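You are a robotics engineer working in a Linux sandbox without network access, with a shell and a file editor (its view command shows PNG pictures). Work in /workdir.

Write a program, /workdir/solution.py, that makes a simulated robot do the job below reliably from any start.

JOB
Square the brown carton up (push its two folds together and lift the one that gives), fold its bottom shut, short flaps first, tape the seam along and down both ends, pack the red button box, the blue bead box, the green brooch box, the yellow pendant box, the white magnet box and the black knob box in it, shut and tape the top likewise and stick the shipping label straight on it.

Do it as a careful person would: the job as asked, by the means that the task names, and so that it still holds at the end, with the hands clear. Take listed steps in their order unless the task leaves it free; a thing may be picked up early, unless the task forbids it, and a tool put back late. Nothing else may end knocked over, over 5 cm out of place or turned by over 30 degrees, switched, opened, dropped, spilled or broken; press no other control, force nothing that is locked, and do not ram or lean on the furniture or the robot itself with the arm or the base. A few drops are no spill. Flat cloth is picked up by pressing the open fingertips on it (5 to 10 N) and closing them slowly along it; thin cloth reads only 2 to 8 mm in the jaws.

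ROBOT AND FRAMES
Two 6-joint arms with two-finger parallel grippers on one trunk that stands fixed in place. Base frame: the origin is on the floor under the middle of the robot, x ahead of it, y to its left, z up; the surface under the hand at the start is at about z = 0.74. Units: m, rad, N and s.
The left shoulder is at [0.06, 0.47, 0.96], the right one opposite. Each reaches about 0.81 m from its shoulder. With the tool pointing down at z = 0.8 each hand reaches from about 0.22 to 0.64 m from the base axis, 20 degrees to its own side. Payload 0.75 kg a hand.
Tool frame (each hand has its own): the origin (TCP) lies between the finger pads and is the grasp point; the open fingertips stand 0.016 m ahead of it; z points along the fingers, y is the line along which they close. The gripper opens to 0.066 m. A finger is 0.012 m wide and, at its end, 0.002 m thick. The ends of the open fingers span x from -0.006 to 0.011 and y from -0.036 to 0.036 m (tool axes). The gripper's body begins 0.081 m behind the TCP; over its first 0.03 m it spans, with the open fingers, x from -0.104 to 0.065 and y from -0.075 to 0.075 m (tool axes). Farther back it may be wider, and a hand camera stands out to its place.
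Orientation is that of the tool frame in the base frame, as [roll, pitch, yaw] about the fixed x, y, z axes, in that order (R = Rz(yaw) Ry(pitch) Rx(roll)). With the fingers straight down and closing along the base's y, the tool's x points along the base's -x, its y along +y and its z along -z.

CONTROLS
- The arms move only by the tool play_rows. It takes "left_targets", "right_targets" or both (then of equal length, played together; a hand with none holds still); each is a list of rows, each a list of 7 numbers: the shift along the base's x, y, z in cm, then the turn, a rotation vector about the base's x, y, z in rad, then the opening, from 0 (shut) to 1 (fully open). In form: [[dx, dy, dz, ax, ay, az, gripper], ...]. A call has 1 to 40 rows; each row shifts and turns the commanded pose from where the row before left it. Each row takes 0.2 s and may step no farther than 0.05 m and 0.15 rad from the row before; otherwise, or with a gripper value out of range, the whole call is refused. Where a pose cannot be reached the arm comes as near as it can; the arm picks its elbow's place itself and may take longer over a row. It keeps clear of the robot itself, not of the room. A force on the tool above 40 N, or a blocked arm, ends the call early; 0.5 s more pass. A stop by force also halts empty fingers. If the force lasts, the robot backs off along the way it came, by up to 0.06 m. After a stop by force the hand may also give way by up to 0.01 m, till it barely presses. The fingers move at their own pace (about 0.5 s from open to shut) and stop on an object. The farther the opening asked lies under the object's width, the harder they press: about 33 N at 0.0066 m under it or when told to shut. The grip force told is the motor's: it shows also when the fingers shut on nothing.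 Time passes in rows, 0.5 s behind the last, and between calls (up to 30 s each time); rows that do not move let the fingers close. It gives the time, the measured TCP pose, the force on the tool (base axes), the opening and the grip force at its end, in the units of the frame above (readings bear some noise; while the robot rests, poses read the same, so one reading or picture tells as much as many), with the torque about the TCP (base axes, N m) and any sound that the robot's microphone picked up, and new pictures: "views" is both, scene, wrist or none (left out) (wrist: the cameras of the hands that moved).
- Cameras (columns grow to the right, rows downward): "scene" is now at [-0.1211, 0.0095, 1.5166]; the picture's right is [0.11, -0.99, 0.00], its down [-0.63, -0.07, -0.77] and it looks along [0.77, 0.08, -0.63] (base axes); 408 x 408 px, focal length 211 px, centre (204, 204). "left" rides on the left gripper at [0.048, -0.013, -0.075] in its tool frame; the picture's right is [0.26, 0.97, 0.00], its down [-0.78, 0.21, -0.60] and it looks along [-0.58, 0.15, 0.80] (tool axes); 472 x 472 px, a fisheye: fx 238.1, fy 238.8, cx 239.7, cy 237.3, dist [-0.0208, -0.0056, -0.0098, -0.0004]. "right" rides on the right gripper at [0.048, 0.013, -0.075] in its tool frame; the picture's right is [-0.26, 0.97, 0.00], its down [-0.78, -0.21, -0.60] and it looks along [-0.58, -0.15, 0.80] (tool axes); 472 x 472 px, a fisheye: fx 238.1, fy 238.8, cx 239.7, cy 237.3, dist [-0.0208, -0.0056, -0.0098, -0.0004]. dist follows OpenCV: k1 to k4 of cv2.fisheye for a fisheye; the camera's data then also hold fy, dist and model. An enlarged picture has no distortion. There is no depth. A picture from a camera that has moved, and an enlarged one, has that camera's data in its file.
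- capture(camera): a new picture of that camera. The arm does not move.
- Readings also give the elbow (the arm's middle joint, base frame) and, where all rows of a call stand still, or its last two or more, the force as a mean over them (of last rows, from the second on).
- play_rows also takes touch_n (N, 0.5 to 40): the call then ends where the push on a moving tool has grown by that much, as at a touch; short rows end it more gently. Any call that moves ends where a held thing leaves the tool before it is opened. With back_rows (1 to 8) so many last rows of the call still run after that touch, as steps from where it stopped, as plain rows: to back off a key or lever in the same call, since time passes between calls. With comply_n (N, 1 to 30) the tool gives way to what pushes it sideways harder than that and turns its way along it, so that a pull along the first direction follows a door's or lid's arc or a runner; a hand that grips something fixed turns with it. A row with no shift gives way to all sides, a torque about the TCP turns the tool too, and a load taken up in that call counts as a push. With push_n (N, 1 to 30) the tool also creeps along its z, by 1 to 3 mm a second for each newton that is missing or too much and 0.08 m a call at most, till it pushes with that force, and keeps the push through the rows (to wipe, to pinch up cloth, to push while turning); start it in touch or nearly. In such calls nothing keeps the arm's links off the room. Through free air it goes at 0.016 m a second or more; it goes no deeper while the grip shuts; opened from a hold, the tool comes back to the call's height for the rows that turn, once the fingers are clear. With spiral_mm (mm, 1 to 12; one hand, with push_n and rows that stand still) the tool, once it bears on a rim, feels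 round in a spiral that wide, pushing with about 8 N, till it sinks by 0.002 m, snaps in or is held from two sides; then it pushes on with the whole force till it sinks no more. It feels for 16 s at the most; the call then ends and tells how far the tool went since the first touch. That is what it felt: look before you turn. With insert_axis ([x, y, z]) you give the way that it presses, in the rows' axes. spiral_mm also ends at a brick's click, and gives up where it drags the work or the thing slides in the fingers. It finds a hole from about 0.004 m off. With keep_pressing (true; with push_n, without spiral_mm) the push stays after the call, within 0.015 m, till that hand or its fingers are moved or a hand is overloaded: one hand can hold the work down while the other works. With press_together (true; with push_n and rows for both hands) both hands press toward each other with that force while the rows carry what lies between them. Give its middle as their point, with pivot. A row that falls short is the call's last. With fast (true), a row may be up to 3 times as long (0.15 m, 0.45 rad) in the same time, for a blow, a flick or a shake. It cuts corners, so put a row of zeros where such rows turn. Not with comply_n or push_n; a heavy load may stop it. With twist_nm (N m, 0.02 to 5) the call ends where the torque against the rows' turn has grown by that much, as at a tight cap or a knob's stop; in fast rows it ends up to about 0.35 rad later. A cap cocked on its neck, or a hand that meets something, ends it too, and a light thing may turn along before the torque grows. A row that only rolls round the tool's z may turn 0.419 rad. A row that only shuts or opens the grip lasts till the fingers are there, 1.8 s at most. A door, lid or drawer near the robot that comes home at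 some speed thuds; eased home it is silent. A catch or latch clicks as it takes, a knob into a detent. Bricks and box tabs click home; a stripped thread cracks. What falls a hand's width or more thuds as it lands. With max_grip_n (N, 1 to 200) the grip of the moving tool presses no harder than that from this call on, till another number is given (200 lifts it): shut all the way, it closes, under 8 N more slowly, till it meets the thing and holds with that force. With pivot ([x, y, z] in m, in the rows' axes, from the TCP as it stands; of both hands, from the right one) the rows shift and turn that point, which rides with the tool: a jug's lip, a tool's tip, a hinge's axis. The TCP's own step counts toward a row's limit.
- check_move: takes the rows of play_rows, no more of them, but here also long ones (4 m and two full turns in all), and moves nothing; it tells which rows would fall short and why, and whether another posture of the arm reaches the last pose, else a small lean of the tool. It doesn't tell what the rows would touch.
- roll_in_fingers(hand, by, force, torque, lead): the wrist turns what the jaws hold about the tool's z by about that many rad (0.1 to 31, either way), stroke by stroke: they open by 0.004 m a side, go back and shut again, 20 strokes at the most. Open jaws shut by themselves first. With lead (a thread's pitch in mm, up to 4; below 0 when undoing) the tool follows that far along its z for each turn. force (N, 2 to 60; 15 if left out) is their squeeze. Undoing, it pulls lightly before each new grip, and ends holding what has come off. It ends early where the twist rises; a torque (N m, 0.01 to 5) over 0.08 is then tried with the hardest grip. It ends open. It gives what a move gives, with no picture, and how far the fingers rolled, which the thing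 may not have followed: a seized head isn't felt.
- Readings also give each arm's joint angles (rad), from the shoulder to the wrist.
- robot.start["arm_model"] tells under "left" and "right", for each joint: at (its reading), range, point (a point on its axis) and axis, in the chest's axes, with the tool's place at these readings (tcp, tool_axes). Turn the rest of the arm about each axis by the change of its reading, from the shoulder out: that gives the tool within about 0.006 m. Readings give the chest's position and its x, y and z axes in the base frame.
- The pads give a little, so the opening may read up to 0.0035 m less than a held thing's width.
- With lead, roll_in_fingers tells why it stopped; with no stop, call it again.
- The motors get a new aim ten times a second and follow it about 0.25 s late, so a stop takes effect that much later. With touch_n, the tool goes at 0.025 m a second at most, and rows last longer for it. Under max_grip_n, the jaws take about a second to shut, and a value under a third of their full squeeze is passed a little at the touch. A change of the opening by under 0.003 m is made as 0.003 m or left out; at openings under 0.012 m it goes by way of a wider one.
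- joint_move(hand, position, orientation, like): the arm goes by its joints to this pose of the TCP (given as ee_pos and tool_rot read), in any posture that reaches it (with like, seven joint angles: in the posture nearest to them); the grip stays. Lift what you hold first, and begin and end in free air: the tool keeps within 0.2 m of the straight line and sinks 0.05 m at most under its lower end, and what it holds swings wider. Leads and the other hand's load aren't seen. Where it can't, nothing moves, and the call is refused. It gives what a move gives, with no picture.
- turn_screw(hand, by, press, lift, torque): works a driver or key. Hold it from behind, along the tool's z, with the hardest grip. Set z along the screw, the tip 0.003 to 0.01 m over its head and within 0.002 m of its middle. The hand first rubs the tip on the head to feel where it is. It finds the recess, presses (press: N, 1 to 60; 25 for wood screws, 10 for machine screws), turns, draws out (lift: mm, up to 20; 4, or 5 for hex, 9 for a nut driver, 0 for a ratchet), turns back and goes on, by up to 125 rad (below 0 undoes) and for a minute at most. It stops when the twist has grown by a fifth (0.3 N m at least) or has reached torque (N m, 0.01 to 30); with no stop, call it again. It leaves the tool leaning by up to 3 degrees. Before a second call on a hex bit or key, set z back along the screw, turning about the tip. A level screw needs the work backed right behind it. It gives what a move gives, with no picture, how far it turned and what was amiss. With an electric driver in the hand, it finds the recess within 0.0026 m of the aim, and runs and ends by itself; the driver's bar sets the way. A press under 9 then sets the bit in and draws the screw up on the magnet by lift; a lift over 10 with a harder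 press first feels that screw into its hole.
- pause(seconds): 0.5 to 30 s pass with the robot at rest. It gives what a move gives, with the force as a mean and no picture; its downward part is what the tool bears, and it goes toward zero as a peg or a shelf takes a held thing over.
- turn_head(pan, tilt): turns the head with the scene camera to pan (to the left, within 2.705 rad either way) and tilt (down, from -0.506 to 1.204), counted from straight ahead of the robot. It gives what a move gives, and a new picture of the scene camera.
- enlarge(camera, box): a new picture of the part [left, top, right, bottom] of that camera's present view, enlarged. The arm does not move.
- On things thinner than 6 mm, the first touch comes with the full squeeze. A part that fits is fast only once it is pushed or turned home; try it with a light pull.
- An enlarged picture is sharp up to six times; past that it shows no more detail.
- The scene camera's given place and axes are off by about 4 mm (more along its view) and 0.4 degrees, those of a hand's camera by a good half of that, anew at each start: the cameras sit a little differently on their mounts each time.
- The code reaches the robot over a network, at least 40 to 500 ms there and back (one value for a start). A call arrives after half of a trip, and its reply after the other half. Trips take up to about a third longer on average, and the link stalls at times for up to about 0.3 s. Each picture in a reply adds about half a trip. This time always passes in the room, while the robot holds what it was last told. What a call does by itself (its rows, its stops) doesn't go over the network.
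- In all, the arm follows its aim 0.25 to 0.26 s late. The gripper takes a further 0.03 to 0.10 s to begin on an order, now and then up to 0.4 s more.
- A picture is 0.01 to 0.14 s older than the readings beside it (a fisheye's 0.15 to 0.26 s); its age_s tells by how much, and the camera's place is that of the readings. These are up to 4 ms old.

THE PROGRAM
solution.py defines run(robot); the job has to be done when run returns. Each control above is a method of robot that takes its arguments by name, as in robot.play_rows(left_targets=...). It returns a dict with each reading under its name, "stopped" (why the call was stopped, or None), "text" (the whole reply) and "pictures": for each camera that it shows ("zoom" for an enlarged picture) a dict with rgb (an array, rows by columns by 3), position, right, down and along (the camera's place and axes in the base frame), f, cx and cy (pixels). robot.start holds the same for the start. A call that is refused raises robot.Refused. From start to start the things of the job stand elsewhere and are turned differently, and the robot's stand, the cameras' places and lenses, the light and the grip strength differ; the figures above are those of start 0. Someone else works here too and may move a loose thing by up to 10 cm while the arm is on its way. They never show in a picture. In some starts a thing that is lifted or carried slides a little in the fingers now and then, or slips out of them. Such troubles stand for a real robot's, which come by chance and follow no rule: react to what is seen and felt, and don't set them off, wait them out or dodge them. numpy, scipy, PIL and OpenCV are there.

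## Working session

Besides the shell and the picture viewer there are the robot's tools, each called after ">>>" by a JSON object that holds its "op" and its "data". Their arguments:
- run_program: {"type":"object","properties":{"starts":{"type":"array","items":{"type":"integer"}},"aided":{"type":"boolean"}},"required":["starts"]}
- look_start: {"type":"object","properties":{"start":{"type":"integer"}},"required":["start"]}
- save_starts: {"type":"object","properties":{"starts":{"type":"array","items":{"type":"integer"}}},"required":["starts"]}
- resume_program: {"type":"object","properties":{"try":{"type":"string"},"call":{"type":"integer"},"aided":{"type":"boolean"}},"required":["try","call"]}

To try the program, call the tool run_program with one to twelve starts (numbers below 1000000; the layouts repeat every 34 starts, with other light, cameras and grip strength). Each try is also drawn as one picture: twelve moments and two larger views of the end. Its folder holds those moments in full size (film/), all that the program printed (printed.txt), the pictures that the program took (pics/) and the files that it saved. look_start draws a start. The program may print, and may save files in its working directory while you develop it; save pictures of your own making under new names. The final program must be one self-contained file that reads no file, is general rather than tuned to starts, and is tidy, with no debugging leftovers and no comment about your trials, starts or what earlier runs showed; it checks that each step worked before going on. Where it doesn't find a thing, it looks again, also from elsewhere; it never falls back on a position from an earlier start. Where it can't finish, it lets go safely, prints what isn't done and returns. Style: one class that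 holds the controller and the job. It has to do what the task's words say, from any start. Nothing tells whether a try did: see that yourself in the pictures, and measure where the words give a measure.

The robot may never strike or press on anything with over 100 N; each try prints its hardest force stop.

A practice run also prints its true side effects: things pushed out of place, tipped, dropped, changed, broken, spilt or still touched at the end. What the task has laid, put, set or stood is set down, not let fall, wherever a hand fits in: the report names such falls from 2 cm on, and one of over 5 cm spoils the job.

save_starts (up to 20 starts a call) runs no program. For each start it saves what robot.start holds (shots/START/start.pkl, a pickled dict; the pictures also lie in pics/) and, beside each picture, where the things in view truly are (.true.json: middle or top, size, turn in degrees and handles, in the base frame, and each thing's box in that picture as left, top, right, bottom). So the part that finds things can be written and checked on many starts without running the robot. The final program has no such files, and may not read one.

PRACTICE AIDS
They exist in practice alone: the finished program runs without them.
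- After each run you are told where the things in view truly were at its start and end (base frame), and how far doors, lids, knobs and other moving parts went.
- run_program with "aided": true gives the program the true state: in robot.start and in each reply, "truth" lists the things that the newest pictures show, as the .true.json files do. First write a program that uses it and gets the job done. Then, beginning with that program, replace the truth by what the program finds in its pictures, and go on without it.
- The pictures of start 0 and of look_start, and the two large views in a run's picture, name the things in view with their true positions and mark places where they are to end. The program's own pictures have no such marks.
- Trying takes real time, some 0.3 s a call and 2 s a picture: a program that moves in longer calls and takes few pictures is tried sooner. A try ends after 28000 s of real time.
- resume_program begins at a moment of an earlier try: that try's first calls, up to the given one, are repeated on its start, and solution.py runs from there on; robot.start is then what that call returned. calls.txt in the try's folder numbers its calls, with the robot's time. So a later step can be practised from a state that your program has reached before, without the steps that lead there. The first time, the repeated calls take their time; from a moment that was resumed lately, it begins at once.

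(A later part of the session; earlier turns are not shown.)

```bash
cd /workdir && cat src/d_ctl.py src/e_look.py
```

```text
# ---------------------------------------------------------------- the controller and the job

class CartonPacker:
    """Moves the arms, keeps track of the things and does the job; a step that fails raises RuntimeError."""

    def __init__(self, robot):
        self.robot, self.reading = robot, robot.start
        self.errors = np.zeros(len(ERROR_SPREAD))
        self.drawn = {hand: SimpleNamespace(side=side, shoulder=vec(0.06, 0.47 * side, 0.96))
                      for hand, side in SIDE.items()}
        self.arms = {hand: changed(arm, offset=np.zeros(6), opening=1.0, laden=False, load=[])
                     for hand, arm in self.drawn.items()}
        for hand in SIDE:
            self.take_over(hand)
        self.heard = ''
        self.head = self.spot = self.packing_spot = self.carton = self.label = None
        self.gun = self.gun_home = self.held_gun = self.held_box = None
        self.boxes, self.packed = [], []

    # ------------------------------------------------------------ moving

    def read_joints(self, hand):
        """Joint angles as read; the pose tells them more finely than their own readings do."""
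        coarse = np.array(self.reading[hand + '_joint angles'])[[0, 1, 3, 4, 5, 6]]
        axes = Rotation.from_euler('xyz', self.reading[hand + '_tool_rot']).as_matrix()
        fine = inverse(self.drawn[hand], np.array(self.reading[hand + '_ee_pos']), axes, coarse)
        return coarse if fine is None else fine

    def joints(self, hand):
        return self.read_joints(hand) + self.arms[hand].offset

    def pose(self, hand):
        return forward(self.arms[hand], self.joints(hand))

    def width(self, hand):
        return self.reading[hand + '_grip_width']

    def short_by(self, hand):
        return norm(self.pose(hand)[0] - self.arms[hand].position)

    def inward(self, hand):
        return unit((self.arms[hand].shoulder - self.pose(hand)[0]) * vec(1, 1, 0))

    def take_over(self, hand):
        """Go on from where the hand is, as the robot does at the start and after a stop."""
        arm = self.arms[hand]
        arm.q, arm.drift = self.joints(hand), np.zeros(6)
        arm.position, arm.axes = forward(arm, arm.q)
        arm.command = command_for(arm, arm.q, arm.drift)

    def play(self, paths, touching=(), **options):
        """Run a list of (joint angles, opening) for each hand. What a hand in free air is left
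        short of its goal is added to its next move; a touching hand keeps pressing instead."""
        paths = self.eased(paths)
        for first in range(0, max(map(len, paths.values())), 40):
            rows = {hand + '_targets': [self.next_row(self.arms[hand], *step) for step in path[first:first + 40]]
                    for hand, path in paths.items()}
            self.reading = self.robot.play_rows(**rows, **options)
            self.heard += ' '.join(line for line in self.reading['text'].split('\n') if 'heard' in line)
            if self.reading['stopped']:
                for hand in paths:
                    self.take_over(hand)
                raise RuntimeError(self.reading['stopped'])
        for hand in paths:
            arm = self.arms[hand]
            arm.position, arm.axes = forward(arm, arm.q)
            if hand not in touching:
                arm.q = self.joints(hand)
                arm.command = command_for(arm, arm.q, arm.drift)

    def eased(self, paths):
        """The paths with more rows wherever a joint would jump, as it does near a straight wrist."""
        joints = {hand: np.array([self.arms[hand].q] + [q for q, _ in path]) for hand, path in paths.items()}
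        parts = 1 + (np.abs(np.diff(np.hstack(list(joints.values())), axis=0)).max(1) / 0.25).astype(int)
        return {hand: [(q, path[i][1]) for i, count in enumerate(parts)
                       for q in np.linspace(*joints[hand][i:i + 2], count + 1)[1:]] for hand, path in paths.items()}

    @staticmethod
    def next_row(arm, q, opening):
        arm.drift = np.clip(arm.drift + (q - arm.q) / 0.002, -1, 1)
        arm.q, arm.opening = q, float(np.clip(opening, 0, 1))
        position, axes = command_for(arm, q, arm.drift)
        shift, turn = position - arm.command[0], turn_of(axes @ arm.command[1].T)
        shift, turn = shift / max(1, norm(shift) / 0.0495), turn / max(1, norm(turn) / 0.148)
        arm.command = arm.command[0] + shift, turned(turn) @ arm.command[1]
        return [*map(float, 100 * shift), *map(float, turn), arm.opening]

    def move(self, left=None, right=None, step=0.025, turn=0.09, hold=0, touching=(), **options):
        """Move the hands in step along straight lines, each to one waypoint or through a list of them."""
        routes = listed(left, right)
        last = {hand: (arm.position, arm.axes, arm.opening) for hand, arm in self.arms.items()}
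        paths = {hand: [(self.arms[hand].q, None)] for hand in routes}
        for i in range(max(map(len, routes.values()))):
            goals = {hand: [old if new is None else new for new, old in zip(route[min(i, len(route) - 1)], last[hand])]
                     for hand, route in routes.items()}
            legs = {hand: (goal[0] - last[hand][0], turn_of(goal[1] @ last[hand][1].T), goal[2] - last[hand][2])
                    for hand, goal in goals.items()}
            count = max(int(max(norm(shift) / step, norm(swing) / turn)) + 1 for shift, swing, _ in legs.values())
            for (hand, (shift, swing, widening)), t in product(legs.items(), np.arange(1, count + 1) / count):
                position, axes, opening = last[hand]
                q = inverse(self.arms[hand], position + t * shift, turned(t * swing) @ axes, paths[hand][-1][0])
                if not in_range(q):
                    raise RuntimeError(f'the {hand} hand cannot reach {goals[hand][0].round(2)}')
                paths[hand].append((q, opening + t * widening))
            last = goals
        self.play({hand: path[1:] + hold * path[-1:] for hand, path in paths.items()}, touching, **options)

    def push(self, left=None, right=None, step=0.012, **options):
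        self.move(left, right, step=step, touching=tuple(SIDE), **options)

    def move_both(self, pairs, **options):
        self.move(*map(list, zip(*pairs)), **options)

    def push_both(self, pairs, **options):
        self.push(*map(list, zip(*pairs)), **options)

    def arrive(self, left=None, right=None, **options):
        """Move through free air, then take up what the hands are left short."""
        self.move(left, right, **options)
        short = {hand: (None, None, None) for hand in listed(left, right) if self.short_by(hand) > 0.002}
        if short:
            self.move(**short, hold=1)

    def grip(self, hand, opening, force=200):
        self.push(**{hand: (None, None, opening)}, hold=2 if opening else 4, max_grip_n=force)

    def withdraw(self, hand, opening, distance=0.07):
        """Let go and draw back along the fingers."""
        arm = self.arms[hand]
        self.grip(hand, opening)
        self.move(**{hand: (arm.position - distance * arm.axes[:, 2], None, None)})

    def things(self, but=None):
        """The loose things that are known to lie about; the packed boxes go with the carton."""
        packed = [placed_thing(box, self.carton.centre, self.carton.phi) for box in self.packed]
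        return [thing for thing in (*packed, *self.boxes, self.label, None if self.held_gun else self.gun)
                if thing and thing is not but and thing is not self.held_box and thing.lost_at is None]

    def obstacles(self, but=None):
        return sum(map(blocks_of, self.things(but)), ROOM + (carton_blocks(self.carton) if self.carton else []))

    def room_at(self, postures, obstacles):
        """How far the arms named are from the things and from the other arm at these joint angles."""
        bodies = {hand: arm_blocks(arm, postures.get(hand, arm.q), arm.opening, arm.load)
                  for hand, arm in self.arms.items()}
        return min(clearance(skin(bodies[hand]), obstacles + bodies[RIGHT if hand == LEFT else LEFT])
                   for hand in postures)

    def joint_line(self, stops):
        """Postures, one for each row, on straight lines between postures."""
        for a, b in zip(stops, stops[1:]):
            poses = [[forward(self.arms[hand], q) for q in np.linspace(a[hand], b[hand], 9)] for hand in a]
            count = 1 + int(8 * max(max(norm(m[0] - n[0]) / 0.04, norm(turn_of(m[1] @ n[1].T)) / 0.135)
                                    for line in poses for m, n in zip(line, line[1:])))
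            for t in np.arange(1, count + 1) / count:
                yield {hand: a[hand] + t * (b[hand] - a[hand]) for hand in a}

    def clear_route(self, first, goals):
        """The most direct of a few routes from postures to waypoints that keeps clear of everything."""
        def postures(poses, lift=0.0, aside=0.0):
            return {hand: inverse(self.arms[hand], pose[0] + vec(0, aside * SIDE[hand], lift), pose[1])
                    for hand, pose in poses.items()}

        starts = {hand: forward(self.arms[hand], q) for hand, q in first.items()}
        final, obstacles = postures(goals), self.obstacles()
        if not all(map(in_range, final.values())):
            raise RuntimeError('a hand cannot reach its place')
        wanted = 0.9 * min(0.025, self.room_at(first, obstacles), self.room_at(final, obstacles))
        detours, routes = [[]], []
        for way in ((0.05,), (0.1,), (0.05, 0.08), (0.16,), (0.12, 0.1)):
            out, back = postures(starts, *way), postures(goals, *way)
            detours += [[back], [out], [out, back]]
        for detour in detours:
            if all(in_range(q) for stop in detour for q in stop.values()):
                route = list(self.joint_line([first, *detour, final]))
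                rooms = np.minimum([self.room_at(stop, obstacles) for stop in route], 0.025)
                if rooms.min() >= max(wanted, 0.012):
                    return route
                routes.append((((0.025 - rooms) ** 2).sum(), route))
        return min(routes, key=lambda entry: entry[0])[1]

    def travel(self, left=None, right=None):
        """Move the hands by their joints and round obstacles, each to a waypoint or through a list of them."""
        routes = listed(left, right)
        stop, paths = {hand: self.arms[hand].q for hand in routes}, {hand: [] for hand in routes}
        for waypoints in zip(*routes.values()):
            for stop in self.clear_route(stop, dict(zip(routes, waypoints))):
                for hand, (_, _, opening) in zip(routes, waypoints):
                    paths[hand].append((stop[hand], self.arms[hand].opening if opening is None else opening))
        self.play(paths)

    def ease_at(self, hand, position, axes):
        """1 for a pose well away from the joints' ends, full stretch and a straight wrist; down to 0."""
        q = inverse(self.arms[hand], position, axes)
        if not in_range(q):
            return 0
        return min(1, q[4] / 0.35, (q[2] - 0.5) / 0.3, *(q - JOINT_LOW) / 0.15, *(JOINT_HIGH - q) / 0.15)

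    def fitness(self, hand, waypoint, obstacles, room=0.006):
        """1 for a waypoint that the arm reaches at ease with so much room round the gripper; down to 0."""
        position, axes, opening = waypoint
        ease = self.ease_at(hand, position, axes)
        return ease and min(1, ease, clearance(skin(placed(hand_blocks(opening), position, axes)), obstacles) / room)

    def step_aside(self, *hands):
        """Take hands to the sides of the carton, out of the way of the view on it."""
        self.wait_at({hand: (vec(0.38, 0.02 + 0.27 * SIDE[hand], 1.02), aim(-60 * SIDE[hand], 20), None) for hand in hands})

    def park(self, *hands):
        """Take hands off the table, out of the way of the view on all of it."""
        self.wait_at({hand: (vec(0.22, 0.56 * SIDE[hand], 1.03), aim(20 * SIDE[hand], 0), None) for hand in hands})

    def wait_at(self, places):
        if self.held_gun and RIGHT in places:
            places[RIGHT] = self.gun_swing()[1]
        self.travel(**places)

    # ------------------------------------------------------------ looking

    def scene_view(self, point, radius):
        """An enlarged picture of what lies within a radius of a point."""
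        size = len(self.head.rgb)
        half = int(min(radius / norm(point - self.head.position) * self.head.focal[0], size / 2))
        column, row = np.clip(project(self.head, point)[0], half, size - half).astype(int).tolist()
        reply = self.robot.enlarge(camera='scene', box=[column - half, row - half, column + half, row + half])
        return true_scene_view(as_view(reply['pictures']['zoom']), self.errors)

    def hand_view(self, hand):
        self.reading = self.robot.pause(seconds=0.5)
        view = as_view(self.robot.capture(camera=hand)['pictures'][hand])
        return true_hand_view(changed(view, hand=hand, arm=self.drawn[hand], q=self.read_joints(hand)), self.errors)

    def calibrate(self):
        self.park(LEFT, RIGHT)
        self.head = as_view(self.robot.turn_head(pan=0, tilt=0.85)['pictures']['scene'])
        hand_views = []
        for rise in (0.0, 0.015):
            tiles = [self.scene_view(vec(0.46, y, TABLE), 0.2) for y in (0.42, 0.14, -0.14, -0.42)]
            for x, left_y, right_y, z, heading, lean, roll in SURVEY_POSES:
                self.travel((vec(x, left_y, z + rise), aim(heading, lean, roll), 1),
                            (vec(x, right_y, z + rise), aim(-heading, lean, -roll), 1))
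                hand_views += [self.hand_view(hand) for hand in SIDE]
            self.park(LEFT, RIGHT)
            errors, marks = find_errors(tiles, hand_views)
            if np.all((marks.reshape(-1, 2) >= 15).sum(0) >= 6):
                break
        else:
            raise RuntimeError('the cameras do not agree on the table')
        self.errors = errors
        for hand, arm in self.arms.items():
            own = errors[ARM_ERRORS[hand]]
            arm.offset, arm.shoulder, arm.q = own[:6], arm.shoulder + own[6:9], arm.q + own[:6]
            arm.position, arm.axes = forward(arm, arm.q)
            arm.command = command_for(arm, arm.q, arm.drift)


    def scene_look(self, point, radius):
        arms = [part for hand, arm in self.arms.items()
                for part in arm_blocks(arm, self.joints(hand), self.width(hand) / FULL_OPENING, arm.load)]
        return with_edges(self.scene_view(point, radius), arms)

    def hand_look(self, hand):
        return with_edges(self.hand_view(hand), placed(hand_blocks(self.width(hand) / FULL_OPENING), *self.pose(hand)))

    def looks_for(self, thing, hand, slack, close):
        """One view after another in which to seek a thing, each with how far to search."""
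        if close:
            yield (self.scene_look(thing.centre, 0.15) if thing.name == LABEL
                   else behind(self.hand_look(hand), [carton_shape(self.carton)])), 0.02
            self.park(hand)
        yield self.scene_look(thing.centre, 1.3 * slack + 0.05), slack
        self.park(LEFT, RIGHT)
        yield self.scene_look(thing.centre, 0.36), 0.3
        aside = SIDE[hand] * np.clip(SIDE[hand] * thing.centre[1], 0.15, 0.55)
        self.travel(**{hand: (vec(0.4, aside, 1.0), aim(0, 10), None)})
        yield self.hand_look(hand), 0.2

    def find(self, thing, hand, slack=0.13, close=False):
        """Bring the place of a box, the gun or the label up to date; the hand may be close to it already."""
        for view, reach in self.looks_for(thing, hand, slack, close):
            found = fit_loose(view, thing, reach)
            if found:
                vars(thing).update(vars(found))
                return thing
        raise RuntimeError(f'the {thing.name} cannot be found')

    def find_fallen(self, thing, hand):
        """Seek a thing that has got away: under where that was felt, by the carton and where it lay before.

        It may have knocked the boxes on the board about, so those are looked up first."""
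        places = [place * vec(1, 1, 0) + BOARD * UP for place in (thing.lost_at, self.carton.centre, thing.centre)]
        middle, slack = (places[0] + places[2]) / 2, norm(places[0] - places[2]) / 2 + 0.2
        self.park(LEFT, RIGHT)
        for box in (box for box in self.boxes if box.lost_at is None):
            vars(box).update(vars(fit_loose(self.scene_look(box.centre, 0.2), box, 0.11) or box))
        obstacles, known = self.obstacles(), [carton_shape(self.carton), *map(loose_shape, self.things())]
        looks = [(behind(self.scene_look(middle, slack + 0.05), known), middle, slack)]
        for place, enough in zip(places, (30, 20, 8)):
            heading = heading_of(place - self.arms[hand].shoulder)
            for roll in (110, -110):
                tools = [aim(heading + aside, lean, roll) for lean, aside in product((15, 30, 45), (0, 30, -30))]
                self.travel(**{hand: max(((place - back * tool[:, 2], tool, 1) for tool, back in product(tools, (0.21, 0.28))),
                                         key=lambda waypoint: self.fitness(hand, waypoint, obstacles, 0.02))})
                looks.append((behind(self.hand_look(hand), known), place, 0.15))
            found = fit_fallen(looks, thing, obstacles)
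            if found.quality > enough:
                return vars(thing).update(vars(found), lost_at=None)
        raise RuntimeError(f'the {thing.name} has slipped out and cannot be found')

    def approach(self, thing, hand, waypoint):
        """Travel to waypoint(), which goes by a thing's place, again if the thing is moved meanwhile."""
        for _ in range(4):
            before = changed(thing)
            self.travel(**{hand: waypoint()})
            if same_place(self.find(thing, hand, close=True), before):
                if norm(self.arms[hand].position - waypoint()[0]) > 0.02:
                    self.travel(**{hand: waypoint()})
                return
        raise RuntimeError(f'the {thing.name} does not stay put')

    def find_carton(self, slack=0.02, theta_slack=0, flap_slack=0, **expected):
        """Look for the carton where and as it is expected, and farther off if that fits poorly."""
        self.carton = changed(self.carton, **expected)
        view = self.scene_look(self.carton.centre + 0.82 * UP, 0.25)
        fits = [fit_carton(view, self.carton, slack, theta_slack, flap_slack)]
        if fits[0].quality < 0.2:
            fits.append(fit_carton(view, self.carton, 0.13, theta_slack, flap_slack))
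        if not self.accept_carton(fits):
            raise RuntimeError('the carton is not as expected')

    def accept_carton(self, fits):
        best = max(fits, key=lambda fit: fit.quality)
        if best.quality > 0.13:
            self.carton = best
        return self.carton is best

    def seek_carton(self, *guesses):
        """Look all round for a carton like one of the guesses, if need be from the hands too."""
        for hand in (None, LEFT, RIGHT):
            if hand:
                self.step_aside(hand)
            view = self.hand_look(hand) if hand else self.scene_look(guesses[0].centre + 0.8 * UP, 0.3)
            fits = []
            for guess in guesses:
                loose, lying = min(guess.flaps) < 90, guess.stance == LYING
                skew = {LYING: 90, INVERTED: 30, UPRIGHT: 0}[guess.stance]
                fits.append(fit_carton(view, guess, 0.15, loose * skew, 50 * (loose and not lying)))
            if self.accept_carton(fits):
                return
        raise RuntimeError('the carton cannot be found')

    def approach_carton(self, waypoints):
        """Travel to waypoints(), which go by the carton's place, again if it is moved meanwhile."""
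        for _ in range(3):
            self.travel(*waypoints())
            before = self.carton
            self.find_carton()
            if same_place(self.carton, before):
                return
        raise RuntimeError('the carton does not stay put')

    def find_held_gun(self):
        for _ in range(2):
            held = fit_held_gun(with_edges(self.hand_view(RIGHT), []), *self.pose(RIGHT))
            if held:
                return self.note_held_gun(held)
        raise RuntimeError('the tape gun does not show in the hand')

    def survey(self):
        def sought(name, hand, *place):
            return self.find(loose(name, vec(*place)), hand, 0.21)

        self.boxes = [sought(name, LEFT, 0.44, 0.39, BOARD + BOX_HALF[2]) for name in BOXES]
        self.gun = sought(GUN, RIGHT, 0.45, -0.28, BOARD + GUN_HALF_HEIGHT)
        self.label = sought(LABEL, RIGHT, 0.45, -0.42, FEEDER)
        self.seek_carton(SimpleNamespace(stance=LYING, centre=vec(0.44, 0.02, 0), phi=90, theta=2, flaps=[0] * 4))

    def tape_is_on(self):
        """Whether the seam and the near end show the tape's colour, which has less blue than the card's."""
        path = ([(along, 0) for along in np.linspace(-0.095, 0.105, 30)]
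                + [(0.109, height) for height in np.linspace(-0.004, -0.026, 8)])
        colours = colours_at(self.scene_view(self.on_top(0, 0, -0.02), 0.16), np.array(
            [[self.on_top(along, aside, height) for aside in (-0.055, 0.055, -0.006, 0, 0.006)] for along, height in path]))
        blue = colours[..., 2] / colours[..., 0]
        return (blue[:, 2:].mean(1) > 0.82 * blue[:, :2].mean(1)).sum() <= 2
```

```bash
cd /workdir && cat src/c_vision.py; cat dev/wrap.py; ls runs | tail -12; ls runs/090_start45 runs/090_start45/film
```

```text
# ---------------------------------------------------------------- finding things
# A thing is found by laying the edges of its shape, some blocks and rings, on those of a picture.

DIRECTIONS, FAINT = 12, 0.11
# The twelve edges of a unit block: the axis each runs along and the side of the block it is on.
EDGE_AXES = np.repeat(np.eye(3), 4, 0)
EDGE_SIDES = np.array([np.roll((0, a, b), axis) for axis in range(3) for a, b in product((1, -1), repeat=2)])


def with_edges(view, in_the_way):
    """The view with a map of edge strength for each direction, blank where some blocks hide the picture."""
    clear = np.ones(view.rgb.shape[:2], np.uint8)
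    for part in in_the_way:
        points = skin([part], 0.02)
        points = points[(points - view.position) @ view.axes[:, 2] > 0.01]
        if len(points):
            cv2.fillConvexPoly(clear, cv2.convexHull(project(view, points)[0].astype(np.int32)), 0)
    clear = cv2.erode(clear, np.ones((11, 11)))
    shade = np.log(view.rgb.astype(np.float32) + 25)
    shade = cv2.GaussianBlur(3 * shade - 2 * shade.mean(2, keepdims=True), (0, 0), 1.1)
    down, right = np.gradient(shade, axis=(0, 1))
    rows, columns = np.indices((13, 13)) - 6
    edges = []
    for angle in np.arange(DIRECTIONS + 1) * 180 / DIRECTIONS:
        c, s = float(cos(angle)), float(sin(angle))
        streak = np.exp(-((c * columns + s * rows) / 4.5) ** 2 - ((c * rows - s * columns) / 0.8) ** 2)
        slope = norm(cv2.filter2D(c * down - s * right, -1, streak / streak.sum()))
        strength = slope / (slope + 0.05)
        edges.append((strength - cv2.blur(strength, (25, 25))) * clear)
    return changed(view, edges=np.array(edges), clear=clear, screens=[])


def seen_from(eye, points, blocks):
    """Which points no block hides."""
    centres, axes, halves = stacked(blocks)
    start = (eye - centres)[:, None] @ axes
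    ray = (points - eye) @ axes + 1e-9
    middle, half = -start / ray, np.abs(np.maximum(halves[:, None] - 0.0007, 0) / ray)
    return ((middle - half).max(2) >= np.minimum((middle + half).min(2), 1)).all(0)


def outline(shape, view, pixels, screens=()):
    """The edges of a shape that can be seen, as the middles and the spans of pieces so many pixels long."""
    (blocks, rings), eye = shape, view.position
    centres, axes, halves = stacked(blocks)
    spacing = pixels * norm(centres.mean(0) - eye) / view.focal[0]
    facing = (EDGE_SIDES * ((eye - centres)[:, None] @ axes) > halves[:, None]).any(2)
    middles = (centres[:, None] + (EDGE_SIDES * halves[:, None]) @ axes.transpose(0, 2, 1))[facing]
    spans = ((2 * EDGE_AXES * halves[:, None]) @ axes.transpose(0, 2, 1))[facing]
    counts = np.round(norm(spans) / spacing).astype(int)
    edge = np.repeat(np.arange(len(counts)), counts)
    spans = spans[edge] / counts[edge, None]
    middles = middles[edge] + (np.arange(len(edge)) - (np.cumsum(counts) - (counts + 1) / 2)[edge])[:, None] * spans
    for centre, own, radius in (ring for ring in rings if (eye - ring[0]) @ ring[1][:, 2] > 0):
        angles = np.linspace(0, 360, int(2 * np.pi * radius / spacing) + 9)
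        corners = centre + radius * np.c_[cos(angles), sin(angles)] @ own[:, :2].T
        middles, spans = np.r_[middles, (corners[1:] + corners[:-1]) / 2], np.r_[spans, np.diff(corners, axis=0)]
    seen = seen_from(eye, middles, [*blocks, *screens])
    return middles[seen], spans[seen]


def behind(view, shapes):
    """The view with known shapes as screens, and blank along the edges that they account for."""
    clear, screens = view.clear.copy(), [part for blocks, _ in shapes for part in blocks]
    for shape in shapes:
        pixels, inside = project(view, outline(shape, view, 2, screens)[0])
        for pixel in pixels[inside].round().astype(int).tolist():
            cv2.circle(clear, pixel, 2, 0, -1)
    return changed(view, edges=view.edges * clear, clear=clear, screens=screens)


def edge_cells(view, middles, spans):
    """Where pieces of edge lie in the view's edge maps, their spans in pixels and whether they show."""
    pixels, inside = project(view, middles)
    runs = project(view, middles + spans)[0] - pixels
    direction = np.arctan2(runs[..., 1], runs[..., 0]) / np.pi % 1 * DIRECTIONS
    return np.stack([direction, *pixels.T[::-1] * inside]), runs, inside


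def match(view, shape):
    """How much speaks for a shape, and the mean edge strength on its outline; edges that coincide count once."""
    cells, runs, inside = edge_cells(view, *outline(shape, view, 10, view.screens))
    shown = inside & (view.clear[tuple(cells[1:].round().astype(int))] > 0)
    cells, runs = cells[:, shown], runs[shown] @ (1, 1j) + 1e-6
    places, lengths = cells[2] + 1j * cells[1], np.abs(runs)
    apart = (places[:, None] - places) / runs
    twins = (np.maximum(1 - np.abs(apart.real), 0) * np.maximum(1 - np.abs(apart.imag) * lengths / 6, 0)
             * (runs[:, None] / runs * lengths / lengths[:, None]).real ** 2)
    weights = np.sqrt(lengths) / twins.sum(1)
    total = weights @ map_coordinates(view.edges, cells, order=1)
    return total - FAINT * weights.sum(), total / (weights.sum() + 10)


def likely_places(view, thing, shape_of, slack, swing, step):
    """The thing shifted and turned over a grid: its places with their scores, best first and apart."""
    middles, spans = outline(shape_of(thing), view, 15)
    reach = np.abs(middles - thing.centre)[:, :2].max()
    blur = 1 + int(step * view.focal[0] / norm(middles.mean(0) - view.position))
    edges = np.array([cv2.dilate(layer, np.ones((blur | 1,) * 2)) for layer in view.edges])
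    line = np.arange(-int(slack / step), int(slack / step) + 1) * step
    shifts = np.array([(x, y, 0) for x, y in product(line, line)])
    turns = np.linspace(-swing, swing, 2 * int(np.radians(swing) * reach / step) + 1) if swing else [0]
    scores = []
    for turn in turns:
        points = (middles - thing.centre) @ rot_z(turn).T + thing.centre
        direction = edge_cells(view, points, spans @ rot_z(turn).T)[0][0].round().astype(int)
        pixels, inside = project(view, points + shifts[:, None])
        columns, rows = (pixels.T * inside.T + 0.5).astype(int)
        scores.append((edges[direction, rows.T, columns.T] * inside).mean(1))
    turns, scores = np.array(turns)[np.argmax(scores, 0)], np.max(scores, 0)
    while scores.max() > -1:
        best = scores.argmax()
        yield scores[best], changed(thing, centre=thing.centre + shifts[best], phi=thing.phi + turns[best])
        scores[norm(shifts - shifts[best]) < 0.02] = -1


def climb(score, values, steps):
    """Change one value at a time, in ever smaller steps, as long as the score grows."""
    best = score(values)
    for scale in (1, 1, 0.5, 0.25):
        for change in np.diag(scale * steps)[steps > 0]:
            for sign in (1, -1):
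                before = best
                for _ in range(4):
                    trial = score(values + sign * change)
                    if trial <= best:
                        break
                    best, values = trial, values + sign * change
                if best > before:
                    break
    return values


def colours_at(view, points):
    pixels = project(view, points)[0].astype(np.float32).reshape(1, -1, 2)
    return cv2.remap(view.rgb, pixels, None, cv2.INTER_LINEAR).reshape(points.shape) + 1.0


def box_name(view, box):
    """Which box it is by the colour of its lid; None if it has no bright sticker."""
    top = box.centre + BOX_HALF[2] * UP
    spokes = np.array([level_axes(box.phi + angle)[0] for angle in range(45, 405, 15)])
    lid = np.median([colours_at(view, top + radius * spokes[::6]) for radius in (0.027, 0.029, 0.031)], (0, 1))
    white = np.percentile(colours_at(view, top + 0.018 * spokes), 70, 0)
    if white.min() < min(1.3 * np.median(view.rgb.min(2)), 200):
        return None
    misses = lid / white - list(BOXES.values())
    return list(BOXES)[norm(misses - 0.8 * misses.mean(1, keepdims=True)).argmin()]


def gun_shape(origin, axes):
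    """The handle, and the rims of the roll, its hub and its cap."""
    return (placed([block((-0.148, -0.027, -0.014), (-0.023, -0.007, 0.014))], origin, axes),
            [(origin + axes @ (GUN_ROLL + height * UP), np.sign(height) * axes, radius)
             for height, radius in ((0.024, 0.055), (0.024, 0.037), (0.03, 0.0145), (-0.024, 0.055), (-0.024, 0.037))])


def loose_shape(thing):
    centre, axes = thing.centre, axes_of(thing)
    if thing.name == GUN:
        return gun_shape(centre, axes)
    if thing.name == LABEL:
        return [(centre, axes, LABEL_HALF)], []
    lid, tray = block((-0.026, -0.026, 0.003), BOX_HALF), block((-0.025, -0.025, -0.017), (0.025, 0.025, 0.008))
    return placed([lid, tray], centre, axes), [(centre + BOX_HALF[2] * axes[:, 2], axes, 0.0225)]


def good_fits(view, guesses, shape_of, slack, swing, step):
    """The thing where it fits best near each of the guesses, with the `quality` of that fit; best first."""
    def polished(thing):
        def moved(change):
            return changed(thing, centre=thing.centre + step / 2 * vec(*change[:2], 0), phi=thing.phi + 3 * change[2])

        fit = moved(minimize(lambda change: -match(view, shape_of(moved(change)))[0], np.zeros(3), method='Nelder-Mead',
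                             options={'initial_simplex': np.eye(4, 3) - 0.25, 'xatol': 0.1, 'fatol': 0.1}).x)
        return changed(fit, quality=match(view, shape_of(fit))[1])

    fits = [polished(next(likely_places(view, guess, shape_of, slack, swing, step))[1]) for guess in guesses]
    return sorted((fit for fit in fits if fit.quality > {GUN: 0.16, LABEL: 0.27}.get(fit.name, 0.13)),
                  key=lambda fit: -fit.quality)


def fit_loose(view, thing, slack):
    """A box, the gun or the label within so much of where it is expected, or None."""
    if slack < 0.03:
        return next(iter(good_fits(view, [thing], loose_shape, slack, 15, 0.002)), None)
    places = (place for _, place in likely_places(view, thing, loose_shape, slack, 45, 0.005) if place.centre[0] < FARTHEST)
    fits = good_fits(view, islice(places, 16 if thing.name in BOXES else 4), loose_shape, 0.009, 15, 0.002)
    return next((fit for fit in fits if fit.name not in BOXES or box_name(view, fit) == fit.name), None)


def ways_to_lie(thing):
    """The thing on each side that it can rest on, turned by quarters where that changes its look."""
    rests = [np.eye(3), rot_x(180)]
    if thing.name == GUN:
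        ways = product(rests + [rot_y(-21) @ rot_x(-90), rot_y(-7) @ rot_x(90)], range(0, 360, 90))
    else:
        ways = [*product(rests, [0]), *product([rot_x(90)], range(0, 360, 90))]
    return [resting(changed(thing, rest=rest, phi=phi), (TABLE + BOARD) / 2) for rest, phi in ways]


def fit_fallen(looks, thing, obstacles):
    """The likeliest way for a box or the gun to lie among some blocks, with the `quality` of that fit.

    Each look is a view with the place around which, and how far, to search it; all must agree."""
    def evidence(guess):
        buried = np.mean(distances(guess.centre + core @ axes_of(guess).T, obstacles) < 0.002)
        astray = max(0, min(norm(guess.centre - place) for _, place, _ in looks) - 0.15)
        return sum(match(view, loose_shape(guess))[0] for view, _, _ in looks) - 100 * (buried + astray)

    def at_best_height(guess, eye):
        ray = (eye - guess.centre) / (eye - guess.centre)[2]
        return max((changed(guess, centre=guess.centre + rise * ray) for rise in np.arange(-0.006, 0.045, 0.009)), key=evidence)

    def polished(guess):
        def moved(change):
            return changed(guess, centre=guess.centre + change[:3], phi=guess.phi + change[3],
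                           rest=rot_x(change[4]) @ rot_y(change[5]) @ guess.rest)

        steps = np.repeat((0.004, 4 if thing.name == GUN else 9), 3)
        return moved(climb(lambda change: evidence(moved(change)), np.zeros(6), steps))

    core = skin([(centre, axes, half - 0.009) for centre, axes, half in blocks_of(loose(thing.name, 0 * UP))], 0.012)
    guesses = [at_best_height(guess, view.position)
               for view, place, slack in looks for way in ways_to_lie(changed(thing, centre=place))
               for _, guess in islice(likely_places(view, way, loose_shape, slack, 45, 0.008 if thing.name == GUN else 0.005),
                                      2 if thing.name == GUN else 7)]
    best = polished(max(map(polished, sorted(guesses, key=evidence)[-10:]), key=evidence))
    return changed(best, quality=evidence(best))


def fit_held_gun(view, position, tool):
    """The gun's origin and axes in the frame of the hand, or None.

    The gun can slide and tilt between the jaws; its weight may also twist it a little for the time being."""
    def frame(gun, twist):
        axes = rot_z(gun.phi) @ jaws
        return gun.centre - axes @ (vec(0.013, 0, 0.024) + rot_z(twist) @ GUN_GRIP - GUN_GRIP), axes @ rot_z(twist)

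    jaws = rot_x(90)
    view = changed(view, position=(view.position - position) @ tool @ jaws, axes=(tool @ jaws).T @ view.axes)
    guesses = [SimpleNamespace(name=GUN, centre=rot_z(tilt) @ vec(0.053 + slid, -0.033, 0.017), phi=tilt, twist=twist)
               for tilt, (twist, slid) in product((22, 34, 46, 58), ((0, 0), (-3, 0), (0, 0.03)))]
    for fit in good_fits(view, guesses, lambda gun: gun_shape(*frame(gun, gun.twist)), 0.018, 6, 0.002):
        origin, axes = frame(fit, 0)
        return SimpleNamespace(origin=jaws @ origin, axes=jaws @ axes)
    return None


def carton_shape(carton):
    return carton_blocks(carton), []


def fit_carton(view, expected, slack, theta_slack, flap_slack):
    """The carton whose place, squareness and flaps fit best within so much of those expected.

    Its floor may be hidden by boxes. A spread flap shows little, so it takes more to count as moved."""
    def carton(values):
        return changed(expected, centre=vec(*values[:2], 0), phi=values[2], theta=values[3], flaps=list(values[4:]))

    def evidence(guess):
        contents = [(guess.centre + TABLE * UP, rot_z(guess.phi), vec(0.085, 0.063, 0.042))] * (guess.stance == UPRIGHT)
        return match(changed(view, screens=contents), carton_shape(guess))

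    def score(values):
        if (np.abs(values[3:] - (expected.theta, *expected.flaps)) > (theta_slack, *[flap_slack] * 4)).any() or values[3] < 1.9:
            return -np.inf
        doubts = np.where(np.less(expected.flaps, -25), 0.25, 0.03)
        return evidence(carton(values))[0] - doubts @ np.abs(values[4:] - expected.flaps)

    thetas = [expected.theta] + [theta for theta in range(2, 110, 7) if 5 < abs(theta - expected.theta) < theta_slack]
    step = np.clip(slack / 6, 0.004, 0.008)
    places = sorted((place for theta in thetas for place in islice(likely_places(
        view, changed(expected, theta=theta), carton_shape, slack, min(45, 400 * slack), step), 2)), key=lambda place: -place[0])
    fits = []
    for rough, place in places[:3]:
        if rough > 0.85 * places[0][0] or not fits:
            values = vec(*place.centre[:2], place.phi, place.theta, *place.flaps)
            values = climb(score, values, vec(0.003, 0.003, 1.5, 2 * (theta_slack > 0), 0, 0, 0, 0))
            if flap_slack:
                for flap, angle in enumerate(expected.flaps):
                    angles = np.arange(angle - flap_slack, min(angle + flap_slack, 92), 3)
                    values = max((values + (a - angle) * np.eye(8)[4 + flap] for a in angles), key=score)
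                values = climb(score, values, vec(0.002, 0.002, 1, 2 * (theta_slack > 0), 3, 3, 3, 3))
            fits.append(values)
    found = carton(max(fits, key=score))
    return changed(found, quality=evidence(found)[1])


# ================================================================ dev wrapper
import os, pickle, sys, time, faulthandler, traceback
np.set_printoptions(precision=3, suppress=True, linewidth=160)
MOCK = os.getcwd().startswith('/tmp/mock')
def mm(a): return np.round(np.asarray(a) * 1000).astype(int)
def caller():
    f = sys._getframe(2); skip = ('play', 'move', 'push', 'move_both', 'push_both', 'arrive', 'travel', 'grip', 'withdraw', 'roll', '<lambda>', 'approach_carton', 'approach', 'find_carton', 'note', 'log_carton', 'seek_carton', 'wait_at', 'find', 'looks_for')
    first = f.f_code.co_name
    while f.f_code.co_name in skip: first = f.f_code.co_name; f = f.f_back
    return f'{f.f_code.co_name}:{f.f_lineno}/{first}'


_adjust = adjust_errors
def adjust_errors(tiles, views, errors, reach, tol):
    e, m = _adjust(tiles, views, errors, reach, tol)
    if reach < 10:
        pickle.dump((tiles, views, e), open('cal.pkl', 'wb')); print('t0 MARKS', m[::2], m[1::2], file=open('marks.txt', 'a'))
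        if FORCE_CAL: m = m + 99
    return e, m


class Dev(CartonPacker):
    def __init__(s, robot):
        s.count = 0; s.T = {}; s.data = []; s.ims = []; s.log = open('log.txt', 'w'); s.stance = LYING
        class Spy:
            Refused = robot.Refused; start = robot.start
            def __getattr__(_, n):
                def call(**k):
                    r = getattr(robot, n)(**k); s.count += 1
                    for t in r.get('truth') or []:
                        if r.get('pictures'): s.T[t['name'].replace('brown carton ', '')] = {**t, 't': s.reading['time_s'], 'n': s.count}
                    return r
                return call
        super().__init__(Spy())

    def say(s, *a, loud=False):
        line = f"t{s.reading['time_s']:.0f} " + ' '.join(map(str, a)); print(line, file=s.log, flush=True)
        if loud: print(line)

    def play(s, paths, touching=(), **k):
        goal = {h: forward(s.arms[h], p[-1][0]) for h, p in paths.items()}
        try: super().play(paths, touching, **k)
        finally:
            r = s.reading; o = [caller()]
            for h in paths:
                p, R = s.pose(h); o.append(f"{h[0]}{mm(p)} e{mm(p - goal[h][0])} F{np.round(r[h + '_ft_force']).astype(int)}" + (f" w{s.width(h) * 1000:.1f}" if s.arms[h].opening < .99 else ''))
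            if s.held_gun and RIGHT in paths and s.carton.stance != LYING: o.append(f'roller{mm(s.roller_place())} q5 {s.joints(RIGHT)[4]:.2f}')
            o += [l[:70] for l in r['text'].split('\n') if 'heard' in l]
            s.say(*o)
            if r['stopped']: s.say('STOP', o[0], r['stopped'][:150], loud=True)

    def roller_place(self):
        """Where the roller is: along the seam, beside it and over the carton's top."""
        position, tool = self.pose(RIGHT)
        roller = position + tool @ (self.held_gun.origin + self.held_gun.axes @ GUN_ROLLER)
        return (roller - self.on_top(0, 0, 0)) @ np.c_[(*level_axes(self.carton.phi), UP)]

    def true_carton(s, c):
        T = {n: t for n, t in s.T.items() if 'wall' in n or 'flap' in n or n == 'brown carton'}
        if MOCK or not T: return c
        last = max(t['n'] for t in T.values()); now = {n: t for n, t in T.items() if t['n'] == last}
        wall = max((t for n, t in T.items() if 'wall' in n), key=lambda x: x['n'])
        theta = 180 - wall['now'] if 'back' in wall['name'] else wall['now']; b = wall['axis'][2]
        stance = LYING if abs(b) < .5 else INVERTED if b > 0 else UPRIGHT
        if wall['n'] != last: stance = c.stance
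        sides = ('back', 'left', 'front', 'right') if stance == UPRIGHT else ('front', 'left', 'back', 'right')
        names = ['brown carton' if n == 'front' else n + ' wall' for n in sides] + [f'{n} {e} flap' for e in (('top', 'bottom') if stance == UPRIGHT else ('bottom', 'top')) for n in sides]
        m = SimpleNamespace(stance=stance, centre=np.zeros(3), phi=0, theta=180 - theta if stance == UPRIGHT else theta, flaps=[now[n]['now'] if n in now else f for n, f in zip(names[4:8], c.flaps)], seen=[n in now for n in names[4:8]])
        A, B = [], []
        for n, (ce, ax, h) in zip(names, carton_blocks(m)):
            if n in now:
                if 'flap' in n: A.append(ce - h[1] * ax[:, 1]); B.append(now[n]['pivot'])
                if 'flap' not in n or n in names[4:8] or stance == LYING: A.append(ce); B.append(now[n]['centre'])
        A, B = np.array(A), np.array(B)
        if len(A) < 3: return changed(c, tilt=-1, age=99)
        za, zb = A[:, 0] + 1j * A[:, 1], B[:, 0] + 1j * B[:, 1]
        phi = np.degrees(np.angle(np.vdot(za - za.mean(), zb - zb.mean()))); d = B - A @ rot_z(phi).T; centre = d.mean(0) * vec(1, 1, 0)
        return changed(m, centre=centre, phi=c.phi + wrap(phi - c.phi), tilt=mm(np.abs(d - centre).max(0)), age=s.reading['time_s'] - max(t['t'] for t in T.values()))

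    def true_thing(s, name, period):
        t = s.T[name]; return SimpleNamespace(centre=np.array(t['centre']), phi=wrap(t['yaw'] + (90 if 'label' in name else 0), period), tilt=t['tilt'])

    def true_held(s):
        t = s.T['red tape gun']; p, R = s.pose(RIGHT); a = (np.array(t['centre']) - p) @ R; d = a - (np.array(t['handles'][0]) - p) @ R
        beta = np.degrees(np.arctan2(d[2], d[0])); return SimpleNamespace(origin=a, axes=rot_y(-beta) @ np.diag([1., -1, -1]), beta=beta, twist=np.degrees(np.arcsin(d[1] / norm(d))) + 10.25)

    def note(s, kind, views, prior, truth, **more):
        if MOCK: return
        body = {h: arm_blocks(a, s.joints(h), s.width(h) / .066, a.load) for h, a in s.arms.items()}
        s.data.append(dict(kind=kind, tag=caller(), t=s.reading['time_s'], prior=prior, truth=truth, body=body, poses={h: s.pose(h) for h in SIDE}, boxes=[changed(b) for b in s.things()], carton=s.carton,
                           views=[changed(v, rgb=cv2.imencode('.jpg', v.rgb, [cv2.IMWRITE_JPEG_QUALITY, 98, cv2.IMWRITE_JPEG_SAMPLING_FACTOR, cv2.IMWRITE_JPEG_SAMPLING_FACTOR_444])[1]) for v in views], **more))

    @staticmethod
    def show(c): return f"{c.stance[:3]} {mm(c.centre[:2])} phi{c.phi:.0f} th{c.theta:.0f} f{np.round(c.flaps).astype(int)}" + (f' tilt{c.tilt} age{c.age:.0f}' if hasattr(c, 'tilt') else '')

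    def state(s): return {k: v for k, v in vars(s).items() if k not in ('robot', 'reading', 'data', 'ims', 'log', 'last')}


class Own(Dev):
    """own perception; the truth, if any, is only logged"""
    def scene_view(s, *a): s.last = super().scene_view(*a); return s.last
    def hand_view(s, *a): s.last = super().hand_view(*a); return s.last
    def log_carton(s, prior, slack):
        t = s.true_carton(s.carton); c = s.carton; s.note('carton', [s.last], prior, t, slack=slack, found=c)
        s.say('  LOOK', caller(), s.show(c), f"q{getattr(c, 'quality', 0):.2f} off", mm(c.centre - prior.centre)[:2],
              *([f'err{mm(c.centre - t.centre)[:2]} {c.phi - t.phi:.0f} {c.theta - t.theta:.0f} {t.stance[:3]} tf{np.round(t.flaps).astype(int)} tilt{t.tilt}'] if hasattr(t, 'seen') else []))
    def find_carton(s, slack=0.02, theta_slack=0, flap_slack=0, **expected):
        prior = changed(s.carton, **expected)
        try: super().find_carton(slack, theta_slack, flap_slack, **expected)
        finally: s.log_carton(prior, (slack, theta_slack, flap_slack))
    def seek_carton(s, *g):
        try: super().seek_carton(*g)
        finally: s.carton and s.log_carton(g[0], (.15, 90, 50))
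    def looks_for(s, thing, *a):
        for k, (v, r) in enumerate(super().looks_for(thing, *a)):
            n = 'red tape gun' if thing.name == GUN else thing.name
            s.note(thing.name, [s.last], changed(thing), s.true_thing(n, 360) if n in s.T else None, slack=r)
            if k: s.say('AGAIN', thing.name, k, loud=True)
            yield v, r
    def find(s, thing, *a, **k):
        p = changed(thing); super().find(thing, *a, **k); t = s.data[-1]['truth']
        s.say('  LOOK', thing.name, mm(thing.centre), f'{thing.phi:.0f} q{thing.quality:.2f}', *(['off', mm(thing.centre - p.centre)] if k else []), *(['err', mm(thing.centre - t.centre)] if t else [])); return thing
    def find_fallen(s, thing, hand):
        global fit_fallen
        real = fit_fallen
        def spy(looks, th, others):
            t0 = time.process_time(); f = real(looks, th, others); n = 'red tape gun' if th.name == GUN else th.name
            t = s.T.get(n); t = t if t and s.count - t['n'] < 9 else None
            s.note('fallen', [changed(v, edges=None) for v, _, _ in looks], changed(th), t, where=[l[1:] for l in looks], others=others, found=f)
            s.say('FALLEN', th.name[:8], *([mm(f.centre), f'phi{f.phi:.0f} up{axes_of(f)[2].round(1)} q{f.quality:.0f}'] if f else ['none']), *(['true', mm(t['centre']), t['tilt']] if t else []), f'cpu{time.process_time() - t0:.0f}')
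            return f
        fit_fallen = spy
        try: super().find_fallen(thing, hand)
        finally: fit_fallen = real
    def plan_regrip(s):
        p = super().plan_regrip()
        s.say('  PLAN', *([mm(p[0][0]), p[0][1][:, 2].round(2), '->', p[1][1][:, 2].round(2), round(p[2].phi), p[2].rest[2].round(1)] if p else ['none'])); return p
    def find_held_gun(s):
        was = s.held_gun
        try: super().find_held_gun()
        finally: s.note('held', [s.last], was, None)
        h = s.held_gun; s.say('  HELD', s.reading['right_grasp_force'], mm(h.origin), f'beta {np.degrees(np.arcsin(h.axes[2, 0])):.1f}')
    def tape_is_on(s):
        ok = super().tape_is_on(); s.note('tape', [s.last], s.carton, s.carton); s.say('  TAPE', ok); return ok
    def label_on_top(s):
        try: t = super().label_on_top()
        finally: s.note('stuck', [s.last], s.carton, None)
        s.say('LABEL', mm((t.centre - s.on_top(0, 0, 0)) @ np.c_[level_axes(s.carton.phi)]), round(wrap(t.phi - s.carton.phi, 180), 1)); return t
    def free_hands(s):
        e = sys.exc_info()[1]; s.say('RETRY', str(e)[:90], [f'{f.name}:{f.lineno}' for f in traceback.extract_tb(e.__traceback__)][1:3], loud=True)
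        if s.carton: s.note('fail', [s.scene_view(s.carton.centre + .85 * UP, .3)], None, None)
        if TRIES > 1: super().free_hands()


def run(robot):
    faulthandler.dump_traceback_later(LIMIT, exit=True, file=open('hang.txt', 'w'))
    s = globals()[CLASS](robot); t0 = time.time(); k = 0
    if RESUME: vars(s).update(pickle.load(open(f'/workdir/runs/{RESUME}/state{FIRST}.pkl', 'rb')))
    for t in s.T.values(): t.setdefault('n', -1)
    try:
        for k, action in list(enumerate(a for _, actions in s.steps() for a in actions))[FIRST:LAST]:
            pickle.dump(s.state(), open(f'state{k}.pkl', 'wb')); s.say('==', k, action.__name__, f'real {time.time() - t0:.0f}')
            s.attempt(action, tries=TRIES)
        pickle.dump(s.state(), open(f'state{k + 1}.pkl', 'wb')); s.say('END', s.show(s.true_carton(s.carton)), f'real {time.time() - t0:.0f}', loud=True)
    except Exception as e:
        s.say('FAILED', k, repr(e)[:200], [f'{f.name}:{f.lineno}' for f in traceback.extract_tb(e.__traceback__)][2:6], s.carton and s.show(s.true_carton(s.carton)), loud=True)
        if MOCK: print('FAILED', k, repr(e)[:200], [f'{f.name}:{f.lineno}' for f in traceback.extract_tb(e.__traceback__)][2:], file=sys.stderr)
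    finally:
        faulthandler.cancel_dump_traceback_later(); pickle.dump(s.data, open('data.pkl', 'wb'))


FORCE_CAL = False
LIMIT, CLASS, RESUME, FIRST, LAST, TRIES = 3600, 'Own', None, 0, 99, 4
088_start41
089_start45
090_start102
090_start103
090_start106
090_start108
090_start110
090_start116
090_start41
090_start45
090_start47
090_start49
runs/090_start45:
cal.pkl
calls.txt
data.pkl
film
film.png
hang.txt
log.txt
marks.txt
pics
printed.txt
solution.py
state0.pkl
state1.pkl
state10.pkl
state11.pkl
state12.pkl
state13.pkl
state14.pkl
state15.pkl
state16.pkl
state17.pkl
state18.pkl
state19.pkl
state2.pkl
state20.pkl
state21.pkl
state22.pkl
state23.pkl
state24.pkl
state3.pkl
state4.pkl
state5.pkl
state6.pkl
state7.pkl
state8.pkl
state9.pkl

runs/090_start45/film:
00_0s.png
01_30s.png
02_91s.png
03_126s.png
04_186s.png
05_260s.png
06_360s.png
07_523s.png
08_720s.png
09_842s.png
10_987s.png
11_1118s.png
```

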